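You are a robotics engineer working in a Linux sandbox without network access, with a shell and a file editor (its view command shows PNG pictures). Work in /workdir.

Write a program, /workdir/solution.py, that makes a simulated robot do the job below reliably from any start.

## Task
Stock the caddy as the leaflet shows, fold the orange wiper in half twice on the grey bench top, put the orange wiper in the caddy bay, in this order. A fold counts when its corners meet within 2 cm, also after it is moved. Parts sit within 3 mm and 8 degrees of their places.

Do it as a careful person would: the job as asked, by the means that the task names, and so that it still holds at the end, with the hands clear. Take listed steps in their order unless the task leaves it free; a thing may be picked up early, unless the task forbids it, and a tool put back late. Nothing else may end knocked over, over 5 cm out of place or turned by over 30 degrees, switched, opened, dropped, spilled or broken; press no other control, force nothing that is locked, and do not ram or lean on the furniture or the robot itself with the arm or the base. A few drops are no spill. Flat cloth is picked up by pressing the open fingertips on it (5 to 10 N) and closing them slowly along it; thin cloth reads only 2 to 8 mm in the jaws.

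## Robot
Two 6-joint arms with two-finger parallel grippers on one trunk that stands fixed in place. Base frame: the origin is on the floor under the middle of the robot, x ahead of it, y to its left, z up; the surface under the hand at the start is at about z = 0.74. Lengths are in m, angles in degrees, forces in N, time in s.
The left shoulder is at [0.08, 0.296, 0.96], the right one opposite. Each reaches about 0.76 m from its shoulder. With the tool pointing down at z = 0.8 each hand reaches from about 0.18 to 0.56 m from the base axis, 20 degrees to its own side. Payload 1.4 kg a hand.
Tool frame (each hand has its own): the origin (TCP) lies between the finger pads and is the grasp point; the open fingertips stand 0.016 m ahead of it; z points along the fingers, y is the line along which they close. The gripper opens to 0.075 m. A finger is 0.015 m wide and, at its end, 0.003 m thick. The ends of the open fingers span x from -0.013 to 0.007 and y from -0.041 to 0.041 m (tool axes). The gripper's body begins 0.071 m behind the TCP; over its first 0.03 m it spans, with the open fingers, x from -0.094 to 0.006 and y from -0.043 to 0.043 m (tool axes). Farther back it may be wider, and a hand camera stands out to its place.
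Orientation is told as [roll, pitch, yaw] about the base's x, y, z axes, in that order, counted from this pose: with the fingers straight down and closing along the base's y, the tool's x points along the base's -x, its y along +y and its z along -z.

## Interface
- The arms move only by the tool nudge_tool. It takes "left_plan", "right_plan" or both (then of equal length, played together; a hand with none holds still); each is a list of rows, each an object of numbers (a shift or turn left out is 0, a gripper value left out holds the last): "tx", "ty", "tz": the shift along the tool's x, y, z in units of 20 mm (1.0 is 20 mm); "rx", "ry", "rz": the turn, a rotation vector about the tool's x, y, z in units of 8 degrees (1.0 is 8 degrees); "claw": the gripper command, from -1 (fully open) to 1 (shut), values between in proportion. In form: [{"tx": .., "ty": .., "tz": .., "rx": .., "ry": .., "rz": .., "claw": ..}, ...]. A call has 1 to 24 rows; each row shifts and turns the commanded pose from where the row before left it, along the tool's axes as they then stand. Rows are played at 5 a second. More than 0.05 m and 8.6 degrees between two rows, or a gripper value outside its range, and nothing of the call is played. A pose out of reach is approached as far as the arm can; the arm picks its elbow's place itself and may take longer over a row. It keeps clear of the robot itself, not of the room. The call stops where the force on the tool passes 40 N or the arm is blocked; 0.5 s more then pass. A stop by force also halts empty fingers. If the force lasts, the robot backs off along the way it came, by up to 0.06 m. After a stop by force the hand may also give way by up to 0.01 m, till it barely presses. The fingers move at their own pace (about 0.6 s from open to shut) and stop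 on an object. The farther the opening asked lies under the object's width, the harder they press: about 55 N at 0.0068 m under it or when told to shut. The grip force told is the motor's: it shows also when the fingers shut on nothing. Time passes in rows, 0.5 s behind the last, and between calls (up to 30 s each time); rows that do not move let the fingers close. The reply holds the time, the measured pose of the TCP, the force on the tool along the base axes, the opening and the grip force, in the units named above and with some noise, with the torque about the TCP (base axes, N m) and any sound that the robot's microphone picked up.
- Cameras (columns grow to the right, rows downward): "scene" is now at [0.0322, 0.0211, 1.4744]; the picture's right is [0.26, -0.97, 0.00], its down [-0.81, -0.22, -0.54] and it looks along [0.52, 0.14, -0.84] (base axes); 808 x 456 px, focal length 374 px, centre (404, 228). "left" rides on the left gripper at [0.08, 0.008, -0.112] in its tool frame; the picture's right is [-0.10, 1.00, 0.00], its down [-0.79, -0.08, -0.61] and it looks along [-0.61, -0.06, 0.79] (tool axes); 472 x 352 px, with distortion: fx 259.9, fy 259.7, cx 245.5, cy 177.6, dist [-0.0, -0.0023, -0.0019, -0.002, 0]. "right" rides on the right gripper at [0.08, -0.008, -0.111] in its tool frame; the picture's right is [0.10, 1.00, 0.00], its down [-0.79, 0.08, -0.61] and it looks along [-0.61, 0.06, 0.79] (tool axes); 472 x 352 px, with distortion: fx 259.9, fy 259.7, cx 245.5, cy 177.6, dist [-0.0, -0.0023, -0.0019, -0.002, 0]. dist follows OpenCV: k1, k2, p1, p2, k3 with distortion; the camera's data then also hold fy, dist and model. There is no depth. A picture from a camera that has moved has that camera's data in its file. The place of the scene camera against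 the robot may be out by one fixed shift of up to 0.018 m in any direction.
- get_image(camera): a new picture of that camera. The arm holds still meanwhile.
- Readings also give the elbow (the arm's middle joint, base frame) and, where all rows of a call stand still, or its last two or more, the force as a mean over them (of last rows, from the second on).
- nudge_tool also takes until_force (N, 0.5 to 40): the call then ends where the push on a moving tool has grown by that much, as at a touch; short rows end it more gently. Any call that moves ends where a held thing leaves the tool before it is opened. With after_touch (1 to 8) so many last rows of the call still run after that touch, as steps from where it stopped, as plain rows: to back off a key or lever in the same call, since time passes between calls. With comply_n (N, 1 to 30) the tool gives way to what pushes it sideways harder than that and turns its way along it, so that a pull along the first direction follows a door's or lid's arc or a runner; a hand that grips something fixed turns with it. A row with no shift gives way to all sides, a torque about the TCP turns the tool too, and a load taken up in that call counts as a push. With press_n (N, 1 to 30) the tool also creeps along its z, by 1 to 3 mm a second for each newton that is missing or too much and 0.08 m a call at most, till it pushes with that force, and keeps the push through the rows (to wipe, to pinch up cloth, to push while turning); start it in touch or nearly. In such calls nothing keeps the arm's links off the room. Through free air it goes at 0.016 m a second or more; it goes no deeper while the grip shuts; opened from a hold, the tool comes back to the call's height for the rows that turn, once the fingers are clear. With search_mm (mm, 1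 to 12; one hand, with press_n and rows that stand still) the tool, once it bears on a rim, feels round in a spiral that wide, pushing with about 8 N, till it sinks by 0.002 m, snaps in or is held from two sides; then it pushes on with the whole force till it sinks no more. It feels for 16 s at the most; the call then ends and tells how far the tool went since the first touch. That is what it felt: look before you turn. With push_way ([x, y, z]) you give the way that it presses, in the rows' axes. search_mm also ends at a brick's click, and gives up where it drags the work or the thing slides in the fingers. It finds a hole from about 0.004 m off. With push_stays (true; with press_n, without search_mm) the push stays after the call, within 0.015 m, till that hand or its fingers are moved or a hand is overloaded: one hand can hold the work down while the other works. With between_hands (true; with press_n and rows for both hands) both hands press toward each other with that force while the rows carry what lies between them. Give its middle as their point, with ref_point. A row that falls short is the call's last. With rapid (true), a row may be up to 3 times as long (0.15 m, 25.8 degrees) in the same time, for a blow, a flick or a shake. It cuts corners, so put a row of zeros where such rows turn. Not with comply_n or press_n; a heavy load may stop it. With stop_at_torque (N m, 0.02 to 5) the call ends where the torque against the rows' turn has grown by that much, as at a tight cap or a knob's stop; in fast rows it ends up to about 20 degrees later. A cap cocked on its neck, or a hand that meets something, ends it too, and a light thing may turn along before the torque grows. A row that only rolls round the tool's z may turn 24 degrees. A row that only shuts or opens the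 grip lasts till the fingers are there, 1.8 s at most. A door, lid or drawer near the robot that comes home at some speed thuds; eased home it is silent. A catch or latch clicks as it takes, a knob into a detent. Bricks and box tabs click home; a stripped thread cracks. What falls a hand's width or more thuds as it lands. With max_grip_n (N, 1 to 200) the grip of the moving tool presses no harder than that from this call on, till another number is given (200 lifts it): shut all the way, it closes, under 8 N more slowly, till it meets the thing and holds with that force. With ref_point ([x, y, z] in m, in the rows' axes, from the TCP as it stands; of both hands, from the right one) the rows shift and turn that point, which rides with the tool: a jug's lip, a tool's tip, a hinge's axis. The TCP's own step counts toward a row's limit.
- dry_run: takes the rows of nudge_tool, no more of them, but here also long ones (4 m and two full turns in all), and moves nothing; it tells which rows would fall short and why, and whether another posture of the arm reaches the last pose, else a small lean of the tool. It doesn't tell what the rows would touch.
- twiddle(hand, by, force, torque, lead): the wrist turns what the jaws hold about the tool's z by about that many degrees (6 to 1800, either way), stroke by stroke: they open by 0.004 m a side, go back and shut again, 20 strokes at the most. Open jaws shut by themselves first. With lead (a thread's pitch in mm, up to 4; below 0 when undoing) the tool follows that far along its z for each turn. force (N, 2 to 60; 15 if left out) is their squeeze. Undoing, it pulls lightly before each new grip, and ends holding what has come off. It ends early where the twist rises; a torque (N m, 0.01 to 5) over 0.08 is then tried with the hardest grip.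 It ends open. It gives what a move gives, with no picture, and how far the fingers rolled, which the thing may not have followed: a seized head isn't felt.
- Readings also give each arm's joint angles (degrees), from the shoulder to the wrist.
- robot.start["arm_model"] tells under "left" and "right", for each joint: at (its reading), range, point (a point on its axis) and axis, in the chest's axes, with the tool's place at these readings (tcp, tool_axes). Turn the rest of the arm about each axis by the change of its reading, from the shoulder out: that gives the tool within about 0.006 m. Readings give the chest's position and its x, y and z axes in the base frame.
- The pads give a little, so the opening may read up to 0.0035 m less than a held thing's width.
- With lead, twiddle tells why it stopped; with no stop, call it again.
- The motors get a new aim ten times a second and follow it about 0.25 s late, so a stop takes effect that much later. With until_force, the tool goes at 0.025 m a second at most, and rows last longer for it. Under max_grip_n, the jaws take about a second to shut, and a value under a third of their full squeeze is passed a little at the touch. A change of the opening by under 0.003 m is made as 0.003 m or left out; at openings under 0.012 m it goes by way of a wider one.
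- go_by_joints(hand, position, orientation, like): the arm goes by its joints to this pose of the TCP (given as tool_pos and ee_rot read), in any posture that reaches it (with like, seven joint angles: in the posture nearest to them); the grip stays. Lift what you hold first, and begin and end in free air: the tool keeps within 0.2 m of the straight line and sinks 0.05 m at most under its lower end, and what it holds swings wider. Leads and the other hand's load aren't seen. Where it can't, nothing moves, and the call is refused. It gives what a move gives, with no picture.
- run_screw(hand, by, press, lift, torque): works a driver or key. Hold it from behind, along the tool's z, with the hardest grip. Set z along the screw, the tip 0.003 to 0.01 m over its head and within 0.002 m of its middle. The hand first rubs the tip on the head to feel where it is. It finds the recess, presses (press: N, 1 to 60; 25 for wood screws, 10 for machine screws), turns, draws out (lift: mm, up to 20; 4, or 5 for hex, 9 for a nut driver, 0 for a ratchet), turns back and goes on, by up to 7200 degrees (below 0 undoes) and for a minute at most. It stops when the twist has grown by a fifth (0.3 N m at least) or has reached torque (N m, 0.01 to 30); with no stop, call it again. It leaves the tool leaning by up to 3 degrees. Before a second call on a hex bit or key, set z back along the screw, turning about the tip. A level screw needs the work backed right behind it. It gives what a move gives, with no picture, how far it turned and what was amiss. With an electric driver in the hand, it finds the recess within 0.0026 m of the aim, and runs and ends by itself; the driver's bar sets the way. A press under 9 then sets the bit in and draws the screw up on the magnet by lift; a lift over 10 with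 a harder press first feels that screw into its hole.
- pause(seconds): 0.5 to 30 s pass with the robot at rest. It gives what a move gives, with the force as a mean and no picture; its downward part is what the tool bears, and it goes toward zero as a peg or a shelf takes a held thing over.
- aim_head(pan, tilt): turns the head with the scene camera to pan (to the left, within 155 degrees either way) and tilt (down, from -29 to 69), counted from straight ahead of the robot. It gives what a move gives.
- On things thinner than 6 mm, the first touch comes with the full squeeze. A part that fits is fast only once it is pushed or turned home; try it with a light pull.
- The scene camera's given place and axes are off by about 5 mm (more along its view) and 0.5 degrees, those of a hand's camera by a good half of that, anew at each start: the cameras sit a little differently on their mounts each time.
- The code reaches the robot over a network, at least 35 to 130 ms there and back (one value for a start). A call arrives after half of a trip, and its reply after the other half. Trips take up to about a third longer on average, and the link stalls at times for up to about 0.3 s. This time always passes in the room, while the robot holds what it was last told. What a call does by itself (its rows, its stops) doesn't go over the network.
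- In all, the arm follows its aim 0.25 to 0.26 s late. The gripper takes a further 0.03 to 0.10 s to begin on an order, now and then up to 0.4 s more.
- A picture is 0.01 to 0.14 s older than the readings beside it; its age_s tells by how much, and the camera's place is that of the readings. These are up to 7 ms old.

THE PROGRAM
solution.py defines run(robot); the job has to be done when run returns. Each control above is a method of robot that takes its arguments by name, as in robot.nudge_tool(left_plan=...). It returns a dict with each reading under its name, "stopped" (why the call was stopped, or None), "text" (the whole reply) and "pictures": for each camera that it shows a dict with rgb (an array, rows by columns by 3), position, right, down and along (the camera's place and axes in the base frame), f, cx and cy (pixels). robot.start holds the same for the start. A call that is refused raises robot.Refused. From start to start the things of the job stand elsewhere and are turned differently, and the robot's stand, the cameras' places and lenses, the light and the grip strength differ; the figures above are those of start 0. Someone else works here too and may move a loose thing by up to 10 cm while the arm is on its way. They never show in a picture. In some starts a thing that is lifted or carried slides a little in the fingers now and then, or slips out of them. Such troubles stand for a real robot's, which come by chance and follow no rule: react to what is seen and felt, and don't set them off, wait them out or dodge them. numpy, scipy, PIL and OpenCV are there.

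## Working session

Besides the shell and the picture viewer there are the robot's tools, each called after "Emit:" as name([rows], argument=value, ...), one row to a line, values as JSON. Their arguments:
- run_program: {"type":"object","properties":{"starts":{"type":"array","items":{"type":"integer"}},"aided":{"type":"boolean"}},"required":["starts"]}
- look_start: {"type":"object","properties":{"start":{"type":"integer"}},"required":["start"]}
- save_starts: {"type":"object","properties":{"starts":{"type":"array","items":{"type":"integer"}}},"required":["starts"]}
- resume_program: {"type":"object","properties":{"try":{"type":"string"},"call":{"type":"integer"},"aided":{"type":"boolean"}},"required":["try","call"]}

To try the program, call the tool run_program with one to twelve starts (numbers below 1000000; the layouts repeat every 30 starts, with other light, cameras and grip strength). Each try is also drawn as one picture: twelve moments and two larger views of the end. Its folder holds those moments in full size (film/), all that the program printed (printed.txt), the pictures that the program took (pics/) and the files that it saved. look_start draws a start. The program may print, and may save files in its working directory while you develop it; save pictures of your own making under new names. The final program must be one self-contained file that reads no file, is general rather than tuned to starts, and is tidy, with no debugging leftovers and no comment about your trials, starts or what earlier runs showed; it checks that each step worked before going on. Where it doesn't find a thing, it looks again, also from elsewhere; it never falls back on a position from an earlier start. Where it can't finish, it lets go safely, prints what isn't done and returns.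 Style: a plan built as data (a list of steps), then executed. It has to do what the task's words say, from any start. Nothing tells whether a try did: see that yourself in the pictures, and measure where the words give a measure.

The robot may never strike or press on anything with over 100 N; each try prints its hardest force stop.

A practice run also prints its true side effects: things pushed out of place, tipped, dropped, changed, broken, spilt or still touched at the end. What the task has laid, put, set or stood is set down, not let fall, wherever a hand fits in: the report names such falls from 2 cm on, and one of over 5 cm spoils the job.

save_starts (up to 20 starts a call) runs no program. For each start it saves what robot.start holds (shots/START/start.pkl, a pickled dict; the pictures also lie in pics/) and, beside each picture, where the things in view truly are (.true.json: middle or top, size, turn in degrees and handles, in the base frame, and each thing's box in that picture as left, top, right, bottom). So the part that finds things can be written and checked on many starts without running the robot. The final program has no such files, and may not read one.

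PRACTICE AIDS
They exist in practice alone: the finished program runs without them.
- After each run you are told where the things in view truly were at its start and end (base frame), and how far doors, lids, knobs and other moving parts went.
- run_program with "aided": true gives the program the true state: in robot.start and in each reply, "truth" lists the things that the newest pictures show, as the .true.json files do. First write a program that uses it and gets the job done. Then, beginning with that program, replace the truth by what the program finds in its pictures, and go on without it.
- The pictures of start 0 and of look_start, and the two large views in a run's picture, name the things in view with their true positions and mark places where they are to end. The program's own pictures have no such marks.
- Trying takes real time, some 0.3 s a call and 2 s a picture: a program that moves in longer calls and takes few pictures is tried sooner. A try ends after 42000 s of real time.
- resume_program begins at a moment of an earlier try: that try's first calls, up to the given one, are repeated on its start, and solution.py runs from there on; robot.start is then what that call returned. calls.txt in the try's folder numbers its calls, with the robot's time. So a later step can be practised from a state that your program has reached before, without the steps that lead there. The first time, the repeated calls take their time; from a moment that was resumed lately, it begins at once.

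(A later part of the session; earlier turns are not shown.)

```bash
cd /workdir/dev; ./L.sh 1 'err|closed \[0|misfit|aims|wiper (hang|down|#|closed|back)'; python3 full.py 5 0.68 134:4,5,6,7,10,11,12,13,14,16,17,18,19,20,21,22,23
```

```text
== 134_start4
c2 wiper # start [[0.585, -0.188, 0.741], [0.574, -0.206, 0.748], [0.279, -0.207, 0.741], [0.289, -0.206, 0.741]] 0.51 0.762 
c2 # start fold1 err [0.0222 0.01 ] all 0.3066
c14 wiper closed [[0.585, -0.189, 0.741], [0.571, -0.208, 0.75], [0.32, -0.208, 0.768], [0.319, -0.206, 0.775]] 0.46 0.791 
c14 closed [0.004, 0.0024]
c16 wiper hanging [[0.239, -0.135, 0.768], [0.272, -0.175, 0.783], [0.25, -0.198, 1.042], [0.249, -0.196, 1.049]] 0.09 1.062 
c16 hanging fold1 err [0.054 0.0073] all 0.2877
c18 wiper back [[0.294, -0.136, 0.744], [0.322, -0.17, 0.741], [0.53, -0.195, 0.837], [0.531, -0.193, 0.845]] 0.39 0.855 
c26 aims {'left': ([ 0.3213, -0.0365, 0.754 ]), 'right': ([ 0.3368, -0.168 , 0.754 ])} {'left': ([ 0.3219, -0.0367, 0.7543]), 'right': ([ 0.3373, -0.1677, 0.7535])}
c28 wiper down [[0.293, -0.138, 0.747], [0.322, -0.173, 0.741], [0.338, -0.168, 0.752], [0.339, -0.166, 0.759]] 0.24 0.78 
c28 down fold1 err [0.0458 0.0073] all 0.0552
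c32 wiper # fold2 [[0.292, -0.141, 0.744], [0.323, -0.174, 0.741], [0.321, -0.171, 0.741], [0.321, -0.17, 0.746]] 0.26 0.766 
c32 # fold2 fold1 err [0.0411 0.0036] all 0.0454
c32 misfit [0.1493 0.157 0.1561 0.1509] 0.0048 -0.0178 0.011
c32 RESULT fold2 True
c44 wiper closed [[0.321, -0.135, 0.786], [0.347, -0.159, 0.767], [0.346, -0.167, 0.769], [0.343, -0.164, 0.777]] 0.22 0.792 
c44 closed [0.0037, 0.0035]
c46 wiper hanging [[0.443, 0.076, 0.926], [0.453, 0.044, 0.894], [0.453, 0.036, 0.897], [0.454, 0.039, 0.905]] 0.1 0.926 
c46 hanging fold1 err [0.0439 0.0085] all 0.0504
c49 wiper down [[0.341, 0.079, 0.786], [0.36, 0.05, 0.757], [0.36, 0.042, 0.76], [0.361, 0.045, 0.768]] 0.22 0.786 
c49 down fold1 err [0.0434 0.0085] all 0.0491
c53 wiper # stow [[0.305, 0.077, 0.751], [0.339, 0.041, 0.745], [0.33, 0.037, 0.752], [0.337, 0.042, 0.758]] 0.26 0.767 
c53 # stow fold1 err [0.0479 0.0121] all 0.0499
c53 misfit [0.1579 0.1588 0.135 0.1532] 0.0074 -0.019 0.0066
c53 RESULT stow True
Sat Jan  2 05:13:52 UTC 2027
```

View /workdir/view/v.png

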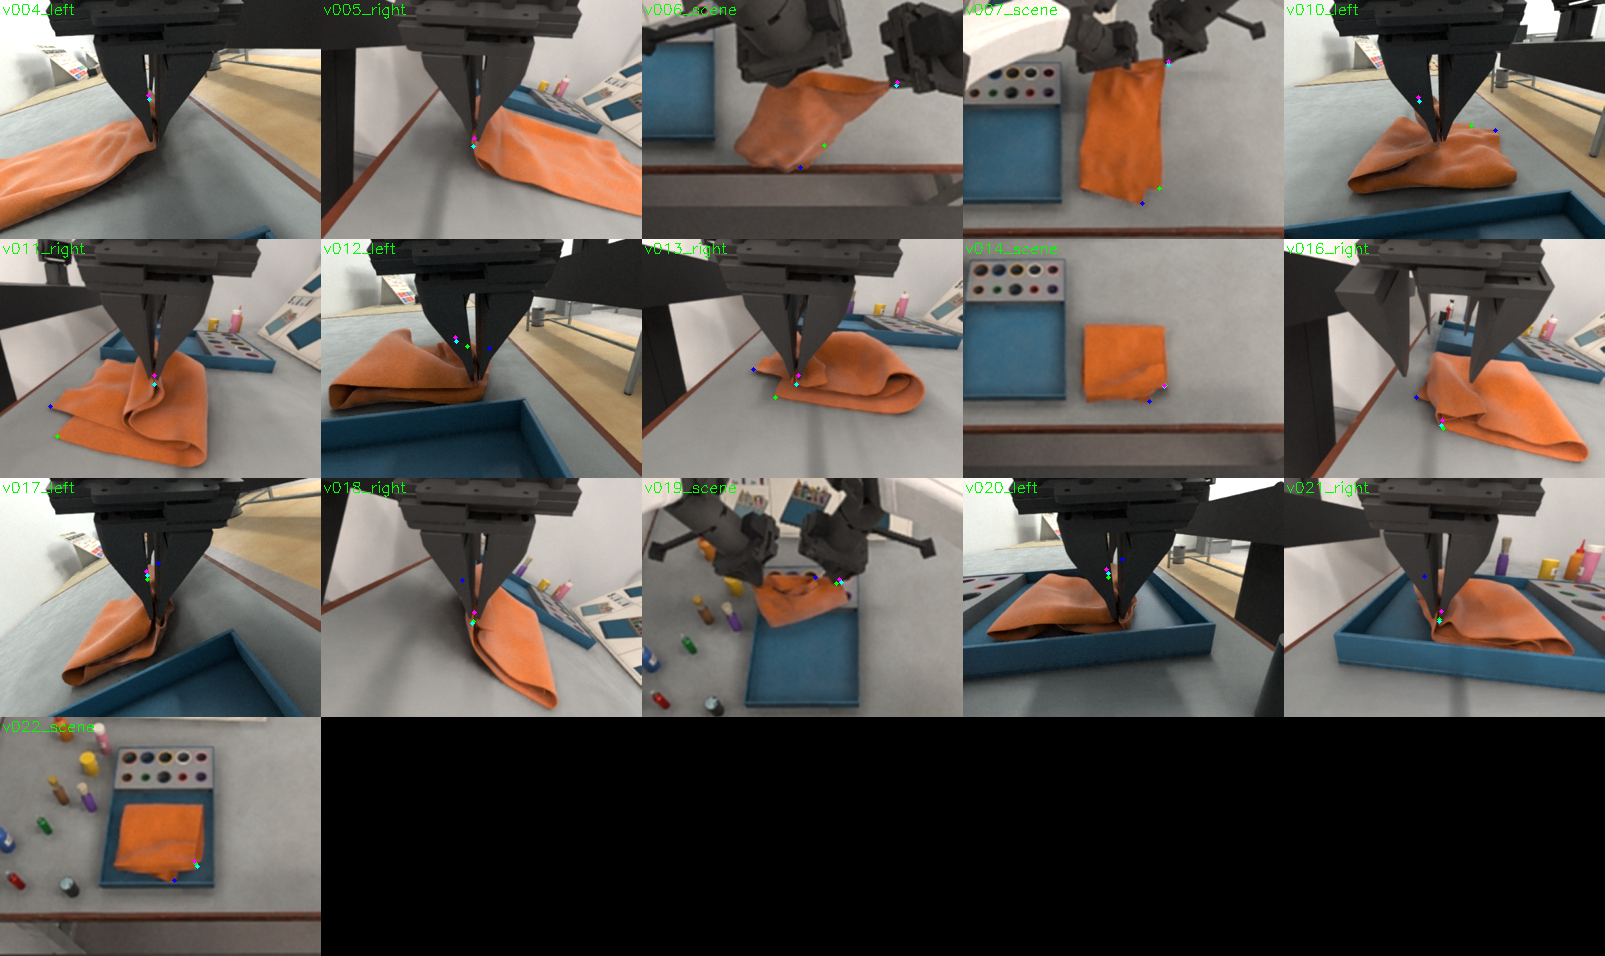

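```bash
cd /workdir/dev; python3 build.py dev; cat > t_far.py <<'EOF'
from mock import *
from rooms import *
import lib
lib.dbg=lambda *a:None
for n in (25,22,1,2,4,5,10,6):
    room=room_of(n,True); print('==',n,room.caddy[:2,3])
    for turn in (0,15):
      for x in (0.44,0.47,0.50,0.53):
        row=[]
        for dy in (0.15,0.18,0.21,0.24,0.27,0.30):
            hem=Hem.running(np.array([x,room.caddy[1,3]-dy,WIPER_Z]),-90+turn,0.146,True)
            holds,cost=best_holds(room,{h:edge_gathers(hem,h,4) for h in SIDE})
            row.append(f'{cost:4.0f}' if holds else '   .')
        print(turn,x,''.join(row),end=' |')
      print()
EOF
time timeout 570 python3 t_far.py
```

```text
== 25 [0.348 0.055]
0 0.44    .   .   .   .   .   . |0 0.47    .   .   .   .   .   . |0 0.5    .   .   .   .   .   . |0 0.53    .   .   .   .   .   . |
15 0.44    .   .   .   .  24   . |15 0.47    .   .   .   .   .   . |15 0.5    .   .   .   .   .   . |15 0.53    .   .   .   .   .   . |
== 22 [0.398 0.055]
0 0.44   20   .   .   .   .   . |0 0.47    .   .   .   .   .   . |0 0.5    .   .   .   .   .   . |0 0.53    .   .   .   .   .   . |
15 0.44   21  11  39   .  24   . |15 0.47    .   .   .   .   .   . |15 0.5    .   .   .   .   .   . |15 0.53    .   .   .   .   .   . |
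== 1 [0.398 0.105]
0 0.44    5   7  20   .  20   . |0 0.47    .   .   .   .   .   . |0 0.5    .   .   .   .   .   . |0 0.53    .   .   .   .   .   . |
15 0.44    .  16  38  33  12  13 |15 0.47    .   .   .   .  36  36 |15 0.5    .   .   .   .   .   . |15 0.53    .   .   .   .   .   . |
== 2 [0.448 0.055]
0 0.44    5   6  20   .   .   . |0 0.47    9  20   .   .   .   . |0 0.5    .   .   .   .   .   . |0 0.53    .   .   .   .   .   . |
15 0.44   10  11  39   .  24   . |15 0.47    .   .   .   .   .   . |15 0.5    .   .   .   .   .   . |15 0.53    .   .   .   .   .   . |
== 4 [0.448 0.105]
0 0.44    4   5  10   .  20   . |0 0.47    6   9  19   .   .   . |0 0.5    .   .   .   .   .   . |0 0.53    .   .   .   .   .   . |
15 0.44    .  16  38  33  12  13 |15 0.47    .   .   .   .  36  36 |15 0.5    .   .   .   .   .   . |15 0.53    .   .   .   .   .   . |
== 5 [0.448 0.205]
0 0.44    4   4   4   4   4   5 |0 0.47    4   4   4  19   7   5 |0 0.5    .   .   .   .  21   . |0 0.53    .   .   .   .   .   . |
15 0.44    .   .   .   .  27  10 |15 0.47    .   .   .   .   .   . |15 0.5    .   .   .   .   .   . |15 0.53    .   .   .   .   .   . |
== 10 [0.498 0.055]
0 0.44    5   6  20   .   .   . |0 0.47    5  20   .   .   .   . |0 0.5    .   .   .   .   .   . |0 0.53    .   .   .   .   .   . |
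15 0.44   11  12  39   .  24   . |15 0.47    .   .   .   .   .   . |15 0.5    .   .   .   .   .   . |15 0.53    .   .   .   .   .   . |
== 6 [0.498 0.155]
0 0.44    4   4   4   5   5   6 |0 0.47    4   4   9   .  19   . |0 0.5    6   6  20   .   .   . |0 0.53    .   .   .   .   .   . |
15 0.44    .   .   .  32  11  12 |15 0.47    .   .   .   .   .   . |15 0.5    .   .   .   .   .   . |15 0.53    .   .   .   .   .   . |
real	0m15.468s
user	0m15.554s
sys	0m0.078s
```

```bash
cd /workdir/dev; cp src/66_folding.py old_66m.py; python3 - <<'EOF'
s=open('src/66_folding.py').read()
i=s.index('LAYING = ['); j=s.index('@dataclass')
s=s[:i]+'''FLIPPING = [[(0.24, 0.045), (0.205, 0.078), (0.155, 0.095), (0.105, 0.085)], [(0.065, 0.058)], [(0.03, 0.036), (0.01, 0.024), (0, 0.012)]]
END_GAP = 0.02


'''+s[j:]
s=s.replace("def edge_gathers(hem, hand, plies=1):","def edge_gathers(hem, hand, plies=1, gap=0.006):")
s=s.replace("return [Pinch(place + gap * inside, hem.inward, opening, hem.inward * opening / 2, facing * inside, rise=0.002 * plies - 0.0008, weight=4.5)\n            for facing, gap in ((1, 0.006), (-1, 0.021))]","return [Pinch(place + (gap + more) * inside, hem.inward, opening, hem.inward * opening / 2, facing * inside, rise=0.002 * plies - 0.0008, weight=4.5)\n            for facing, more in ((1, 0), (-1, 0.015))]")
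s=s.replace('''    @classmethod
    def near(cls, outline):
        return cls({hand: outline.frame[(outline.frame @ level(135 * side)).argmax()] for hand, side in SIDE.items()})
''','''    @classmethod
    def near(cls, outline, heading=180):
        """The side of a four-sided outline that faces a heading."""
        return cls({hand: outline.frame[(outline.frame @ level(heading - 45 * side)).argmax()] for hand, side in SIDE.items()})
''')
i=s.index('def middle_line'); j=s.index('def lies_flat')
s=s[:i]+'''def middle_line(room, outline):
    """The line across the middle of the open cloth and the holds for its ends; or None."""
    near, far = near_hem(outline), far_hem(outline)
    if near and far:
        middle = Hem({hand: (near.corners[hand] + far.corners[hand]) / 2 for hand in SIDE})
        holds = hem_holds(room, middle, middle_pleats)
        return holds and (middle, holds)


'''+s[j:]
i=s.index('def lies_folded'); j=s.index('def lies_in_bay')
s=s[:i]+'''def lies_halved(room, outline):
    return bool(outline.misfit(HALF_SIDE, WIPER_SIDE) < 0.022 and Hem.near(outline).length > 1.5 * HALF_SIDE)


def lies_quartered(room, outline):
    return bool(outline.misfit(HALF_SIDE, HALF_SIDE) < 0.035 and hem_holds(room, Hem.near(outline), partial(edge_gathers, plies=4)))


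'''+s[j:]
s=s.replace('''def open_along(rig, way, weight, opening=0.04):''','''def open_along(rig, way, weight, opening=0.04, hands=SIDE):''')
s=s.replace('''for each in openings] for hand in SIDE},
              dict.fromkeys(SIDE, [weight * (0.7 * way - UP)] * len(openings)), dict.fromkeys(SIDE, openings))
    lift_off(rig, dict.fromkeys(SIDE, weight), 0.045)''','''for each in openings] for hand in hands},
              dict.fromkeys(hands, [weight * (0.7 * way - UP)] * len(openings)), dict.fromkeys(hands, openings))
    lift_off(rig, dict.fromkeys(hands, weight), 0.045)''')
s=s.replace("[rig.look(hand) for hand in SIDE]; FE('down')","[rig.look(hand) for hand in hands]; FE('down')")
s=s.replace("and lay them down with an end toward the robot.","and lay them down with their corners toward the robot.")
s=s.replace("place = Hem.running(working_corner(room) + [0.015, -0.03, 0], -2, WIPER_SIDE, mirrored=True)","place = Hem.running(working_corner(room) + [0.15, -0.005, 0], -90, WIPER_SIDE, mirrored=True)")
i=s.index('def fold_second'); j=s.index('def stow_wiper')
s=s[:i]+'''def sight_corner(rig, hand, hem, corner, within=0.025, depth=0.045):
    """The edge moved to where a hand's camera shows one of its corners."""
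    across, along = corner_offsets(Outline(rig.look(hand), hem.corners[corner]), hem, corner, depth, within)
    shift = (across or 0) * hem.inward + (along or 0) * SIDE[corner] * hem.along
    return replace(hem, corners={each: point + shift for each, point in hem.corners.items()})


def fold_second(rig, room, outline):
    """Take the corners at the doubled cloth's right end and bring them over onto those at its left end."""
    end, goal = Hem.near(outline, -90), Hem.near(outline, 90)
    holds = choose_holds(room, {"right": edge_gathers(end, "left", 2, END_GAP)[:1]}, rig.arms["left"].balls)
    hover_over(rig, room, holds, 0.04)
    seen = sight_corner(rig, "right", end, "left")
    hold = close_on(rig, {"right": holds["right"].moved(pose_of(seen.middle - end.middle))})["right"]
    reach = (hold.pinch.at(0) - seen.corners["left"]) @ end.along
    for stations in FLIPPING:
        track = goal.corners["right"] - reach * goal.along + (np.array(stations) + [SHORT, 0]) @ [goal.inward, UP]
        lead_wiper(rig, room, {"right": track}, {"right": hold.axes}, stiffness=hinged(goal.along), step=0.02, rest=2)
        rig.look('scene'); W('flip')  #dbg
        if stations is not FLIPPING[-1]:
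            goal = sight_corner(rig, "right", goal, "right", 0.025, 0.03)
    rig.settle({"right": at_tip(track[-1], rig.arms["right"].pose[:3, :3])}, within=0.003, tries=1)
    dbg('aims', goal.corners["right"], track[-1], tips(rig))  #dbg
    open_along(rig, -goal.inward, 0.0, hands=["right"])


'''+s[j:]
open('src/66_folding.py','w').write(s)
s=open('t_f.py').read()
s=s.replace("O(x+.015,x+.307,y-.146,y)","O(x+.015,x+.16,y-.297,y-.005)").replace("O(x+.07,x+.22,y-.156,y-.01)","O(x+.015,x+.16,y-.15,y-.005)")
open('t_f.py','w').write(s)
EOF
python3 build.py dev; timeout 500 python3 t_f.py 2>&1 | grep -v "^[0-9]" | cut -c1-200 | grep -A7 -E "== (25|1|5|10) " | grep -v "chosen 200"; ./B.sh c50t.py '1,3' 4
```

```text
== 25 [0.348 0.055]
chosen 2.7724848177940467 [(-90, 20), (-90, 0)]
fold_first ['tip[ 0.44 -0.1   0.8 ] hd-90 tilt20>-90', 'tip[ 0.44 -0.36  0.8 ] hd-90 tilt0>164'] 66 tip[ 0.45 -0.1   0.8 ] hd-90 tilt21>-89 sp0.001 cl0.059|tip[ 0.45 -0.36  0.8 ] hd-90 tilt0>-16 sp0.1
rows 67 worst spare,clear,gap [0.0015 0.0228 0.096 ]
chosen 0.0 [(0, 0, array([ 0.31 , -0.368]))]
fold_second ['tip[0.29 0.29 1.12] hd-0 tilt55>-0', 'tip[ 0.31 -0.09  0.8 ] hd-0 tilt0>-145'] rows 49 worst spare,clear,gap [0.154  0.0243 0.3131]
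chosen 4.487961022269176 [(-90, 25), (90, 35)]
stow_wiper ['tip[0.24 0.12 0.8 ] hd-90 tilt25>-90', 'tip[ 0.24 -0.01  0.8 ] hd90 tilt35>90'] rows 61 worst spare,clear,gap [0.1071 0.0156 0.0343]
--
== 1 [0.398 0.105]
chosen 3.081757539666264 [(-90, 5), (-90, 0)]
fold_first ['tip[ 0.44 -0.05  0.8 ] hd-91 tilt11>-27', 'tip[ 0.44 -0.31  0.8 ] hd-90 tilt0>171'] rows 69 worst spare,clear,gap [0.014  0.0231 0.0594]
chosen 0.0 [(0, 0, array([ 0.31 , -0.318]))]
fold_second ['tip[0.29 0.29 1.12] hd-0 tilt55>-0', 'tip[ 0.31 -0.04  0.8 ] hd-0 tilt0>-140'] rows 49 worst spare,clear,gap [0.124  0.0312 0.2641]
chosen 4.047931271260744 [(-90, 40), (90, 20)]
stow_wiper ['tip[0.29 0.17 0.8 ] hd-90 tilt40>-90', 'tip[0.3  0.04 0.8 ] hd90 tilt20>90'] rows 61 worst spare,clear,gap [0.043  0.0136 0.0361]
== 2 [0.448 0.055]
--
== 5 [0.448 0.205]
chosen 3.8419809600268344 [(-90, 0), (-90, 0)]
fold_first ['tip[ 0.44 -0.01  0.8 ] hd-90 tilt0>136', 'tip[ 0.44 -0.27  0.8 ] hd-90 tilt0>176'] 62 tip[ 0.45 -0.01  0.76] hd-90 tilt1>-43 sp0.004 cl0.066|tip[ 0.45 -0.28  0.76] hd-90 tilt0>-4 sp0.147 
rows 68 worst spare,clear,gap [0.     0.0229 0.041 ]
chosen 0.0 [(0, 0, array([ 0.31 , -0.283]))]
fold_second ['tip[0.29 0.29 1.12] hd-0 tilt55>-0', 'tip[ 0.31 -0.    0.8 ] hd-0 tilt0>-136'] rows 49 worst spare,clear,gap [0.1008 0.0481 0.2303]
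chosen 3.878055686332477 [(-90, 35), (90, 25)]
stow_wiper ['tip[0.34 0.27 0.8 ] hd-90 tilt35>-90', 'tip[0.35 0.14 0.8 ] hd90 tilt25>90'] rows 61 worst spare,clear,gap [0.0226 0.0154 0.0346]
== 10 [0.498 0.055]
chosen 3.710052737069347 [(-90, 30), (-90, 0)]
fold_first ['tip[ 0.49 -0.1   0.8 ] hd-90 tilt30>-90', 'tip[ 0.49 -0.36  0.8 ] hd-90 tilt0>165'] 62 tip[ 0.49 -0.1   0.76] hd-90 tilt31>-89 sp0.002 cl0.044|tip[ 0.49 -0.36  0.76] hd-90 tilt0>-14 sp0.0
rows 68 worst spare,clear,gap [0.     0.0393 0.1146]
chosen 0.0 [(0, 0, array([ 0.358, -0.368]))]
fold_second ['tip[0.29 0.29 1.12] hd-0 tilt55>-0', 'tip[ 0.36 -0.09  0.8 ] hd-0 tilt0>-149'] rows 49 worst spare,clear,gap [0.1152 0.0314 0.3265]
chosen 4.6433808080394305 [(-90, 35), (90, 25)]
stow_wiper ['tip[0.39 0.12 0.8 ] hd-90 tilt35>-90', 'tip[ 0.39 -0.01  0.8 ] hd90 tilt25>90'] rows 61 worst spare,clear,gap [0.0434 0.0159 0.0348]
```

Emit:
resume_program(try="120_start4", call=73, aided=true)

```text
start 4: the program ran to its end; ended at 259 s after 63 calls; force stops 0; side effects: none; picture: runs/135_start4/film.png
truly, at the start (base frame, m): oil bottle middle [0.644, 0.328, 0.784], turned 156.0 degrees; spirit bottle middle [0.38, 0.391, 0.778], turned 57.0 degrees; grease pot middle [0.551, 0.257, 0.764], turned 90.0 degrees; polish bottle middle [0.31, 0.408, 0.774], turned 50.0 degrees; swab tube middle [0.603, 0.235, 0.78], turned -153.0 degrees; brass brush middle [0.478, 0.303, 0.781], turned -66.0 degrees; go gauge middle [0.411, 0.321, 0.773], turned -60.0 degrees; loupe middle [0.293, 0.254, 0.761], turned 95.0 degrees; no-go gauge middle [0.303, 0.348, 0.773], turned -78.0 degrees; bristle brush middle [0.462, 0.245, 0.781], turned -114.0 degrees; orange wiper middle [0.481, -0.258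, 0.769], its own corners [[0.482, -0.264, 0.741], [0.432, -0.335, 0.745], [0.512, -0.3, 0.741], [0.541, -0.16, 0.742]], 18% lying open; grey bench top top [0.598, -0.11, 0.74], turned -90.0 degrees; caddy bay top [0.398, 0.105, 0.744], turned -90.0 degrees; care caddy middle [0.448, 0.105, 0.752], turned -90.0 degrees
truly, at the end (base frame, m): oil bottle middle [0.644, 0.328, 0.784], turned 156.0 degrees; spirit bottle middle [0.38, 0.391, 0.778], turned 57.0 degrees; grease pot middle [0.551, 0.257, 0.764], turned 90.0 degrees; polish bottle middle [0.31, 0.408, 0.774], turned 50.0 degrees; swab tube middle [0.603, 0.235, 0.78], turned -153.0 degrees; brass brush middle [0.478, 0.303, 0.781], turned -66.0 degrees; go gauge middle [0.411, 0.321, 0.773], turned -60.0 degrees; loupe middle [0.293, 0.254, 0.761], turned 95.0 degrees; no-go gauge middle [0.303, 0.348, 0.773], turned -78.0 degrees; bristle brush middle [0.462, 0.245, 0.781], turned -114.0 degrees; orange wiper middle [0.396, 0.101, 0.756], its own corners [[0.349, 0.17, 0.774], [0.329, 0.185, 0.745], [0.337, 0.162, 0.745], [0.391, 0.088, 0.745]], 25% lying open; grey bench top top [0.598, -0.11, 0.74], turned -90.0 degrees; caddy bay top [0.398, 0.105, 0.744], turned -90.0 degrees
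```

```bash
cd /workdir/dev; ./L.sh 1 'err|closed \[0|misfit|aims|wiper (hang|down|#|closed|back)'; python3 full.py 5 0.68 135:4,7,8,9,10,11,12,13,14,15,16,17,18,19,20,21,22,23,24,25
```

```text
== 135_start4
c2 wiper # start [[0.591, -0.344, 0.741], [0.324, -0.364, 0.748], [0.293, -0.074, 0.741], [0.58, -0.063, 0.745]] 0.9 0.766 
c2 # start fold1 err [0.2678 0.2872] all 0.4021
c12 wiper closed [[0.591, -0.344, 0.741], [0.331, -0.363, 0.749], [0.304, -0.07, 0.741], [0.561, -0.055, 0.743]] 0.89 0.778 
c12 closed [0.002, 0.0015]
c14 wiper hanging [[0.201, -0.326, 0.779], [0.197, -0.329, 0.792], [0.202, -0.04, 0.768], [0.224, -0.037, 0.773]] 0.15 0.924 
c14 hanging fold1 err [0.0139 0.0228] all 0.2939
c17 wiper down [[0.292, -0.324, 0.741], [0.291, -0.325, 0.752], [0.293, -0.03, 0.741], [0.311, -0.029, 0.741]] 0.49 0.769 
c17 down fold1 err [0.0111 0.018 ] all 0.2969
c21 wiper # fold1 [[0.292, -0.324, 0.741], [0.291, -0.325, 0.751], [0.292, -0.03, 0.741], [0.311, -0.029, 0.741]] 0.5 0.761 
c21 # fold1 fold1 err [0.0101 0.019 ] all 0.2968
c21 strip errors (along, out) [([0.292, -0.324], [1.0, 1.0, -10.0]), ([0.311, -0.029], [2.0, 19.0, 0.0])]
c21 misfit [0.1506 0.2883 0.1564 0.3013] 0.0055 -0.0119 0.0071
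c21 RESULT fold1 True
c30 wiper closed [[0.302, -0.291, 0.778], [0.296, -0.29, 0.798], [0.291, -0.032, 0.741], [0.311, -0.029, 0.741]] 0.48 0.798 
c30 closed [0.0024]
c38 aims [ 0.2903 -0.0297 0.742 ] [ 0.3066 -0.0472 0.754 ] {'left': ([0.2904, 0.2904, 1.1279]), 'right': ([ 0.3078, -0.0495, 0.7535])}
c39 wiper down [[0.304, -0.049, 0.765], [0.297, -0.043, 0.783], [0.292, -0.027, 0.742], [0.311, -0.029, 0.742]] 0.26 0.783 
c39 down fold1 err [0.0202 0.0191] all 0.0455
c43 wiper # fold2 [[0.307, -0.035, 0.756], [0.302, -0.01, 0.752], [0.292, -0.027, 0.741], [0.311, -0.029, 0.741]] 0.26 0.783 
c43 # fold2 fold1 err [0.0166 0.0226] all 0.0258
c43 misfit [0.1654 0.1347 0.1538 0.1648] 0.006 -0.0104 0.0129
c43 RESULT fold2 True
c54 wiper closed [[0.322, -0.032, 0.79], [0.332, -0.015, 0.765], [0.331, -0.039, 0.766], [0.317, -0.038, 0.741]] 0.21 0.801 
c54 closed [0.0033, 0.0044]
c56 wiper hanging [[0.449, 0.174, 0.921], [0.448, 0.182, 0.89], [0.448, 0.16, 0.898], [0.411, 0.092, 0.832]] 0.11 0.93 
c56 hanging fold1 err [0.032 0.1017] all 0.1268
c59 wiper down [[0.384, 0.168, 0.773], [0.357, 0.181, 0.762], [0.366, 0.16, 0.755], [0.391, 0.088, 0.745]] 0.2 0.786 
c59 down fold1 err [0.0319 0.0769] all 0.1005
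c63 wiper # stow [[0.349, 0.17, 0.774], [0.329, 0.185, 0.745], [0.337, 0.162, 0.745], [0.391, 0.088, 0.745]] 0.25 0.776 
c63 # stow fold1 err [0.0383 0.0916] all 0.1151
c63 misfit [0.1511 0.1601 0.1364 0.1503] 0.0052 -0.0091 0.0146
c63 RESULT stow True
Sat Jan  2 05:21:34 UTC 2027
```

View /workdir/view/v.png

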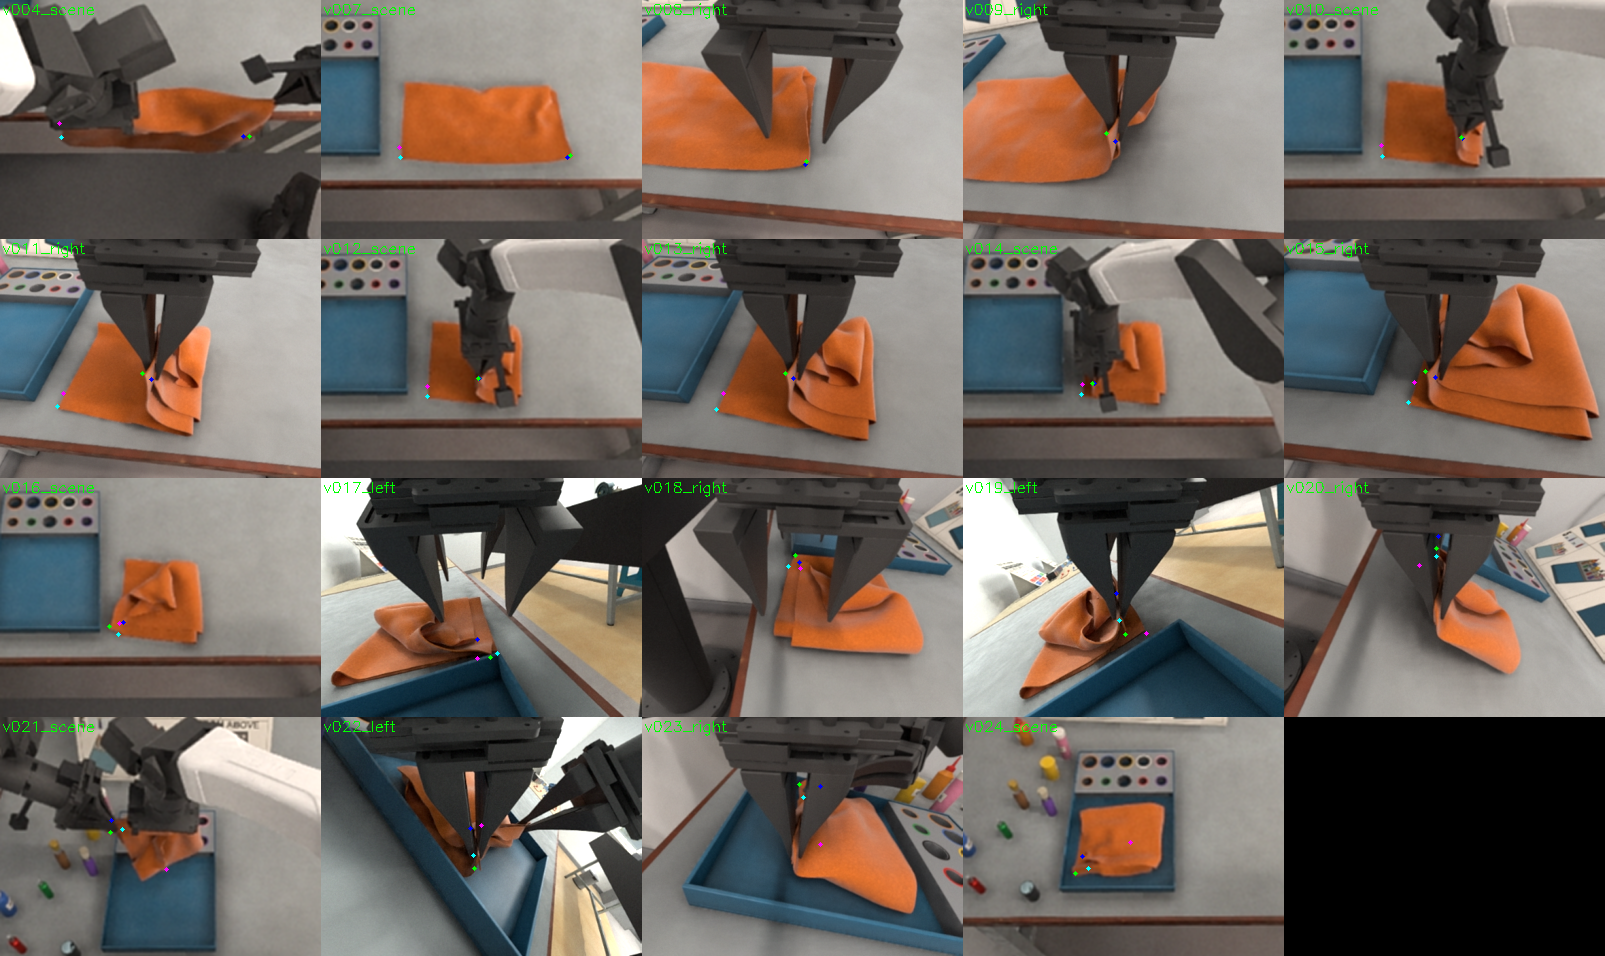

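```bash
cd /workdir/dev; python3 full.py 3 1.15 135:5,6,17,18,19,13
```

```text
(no output)
```

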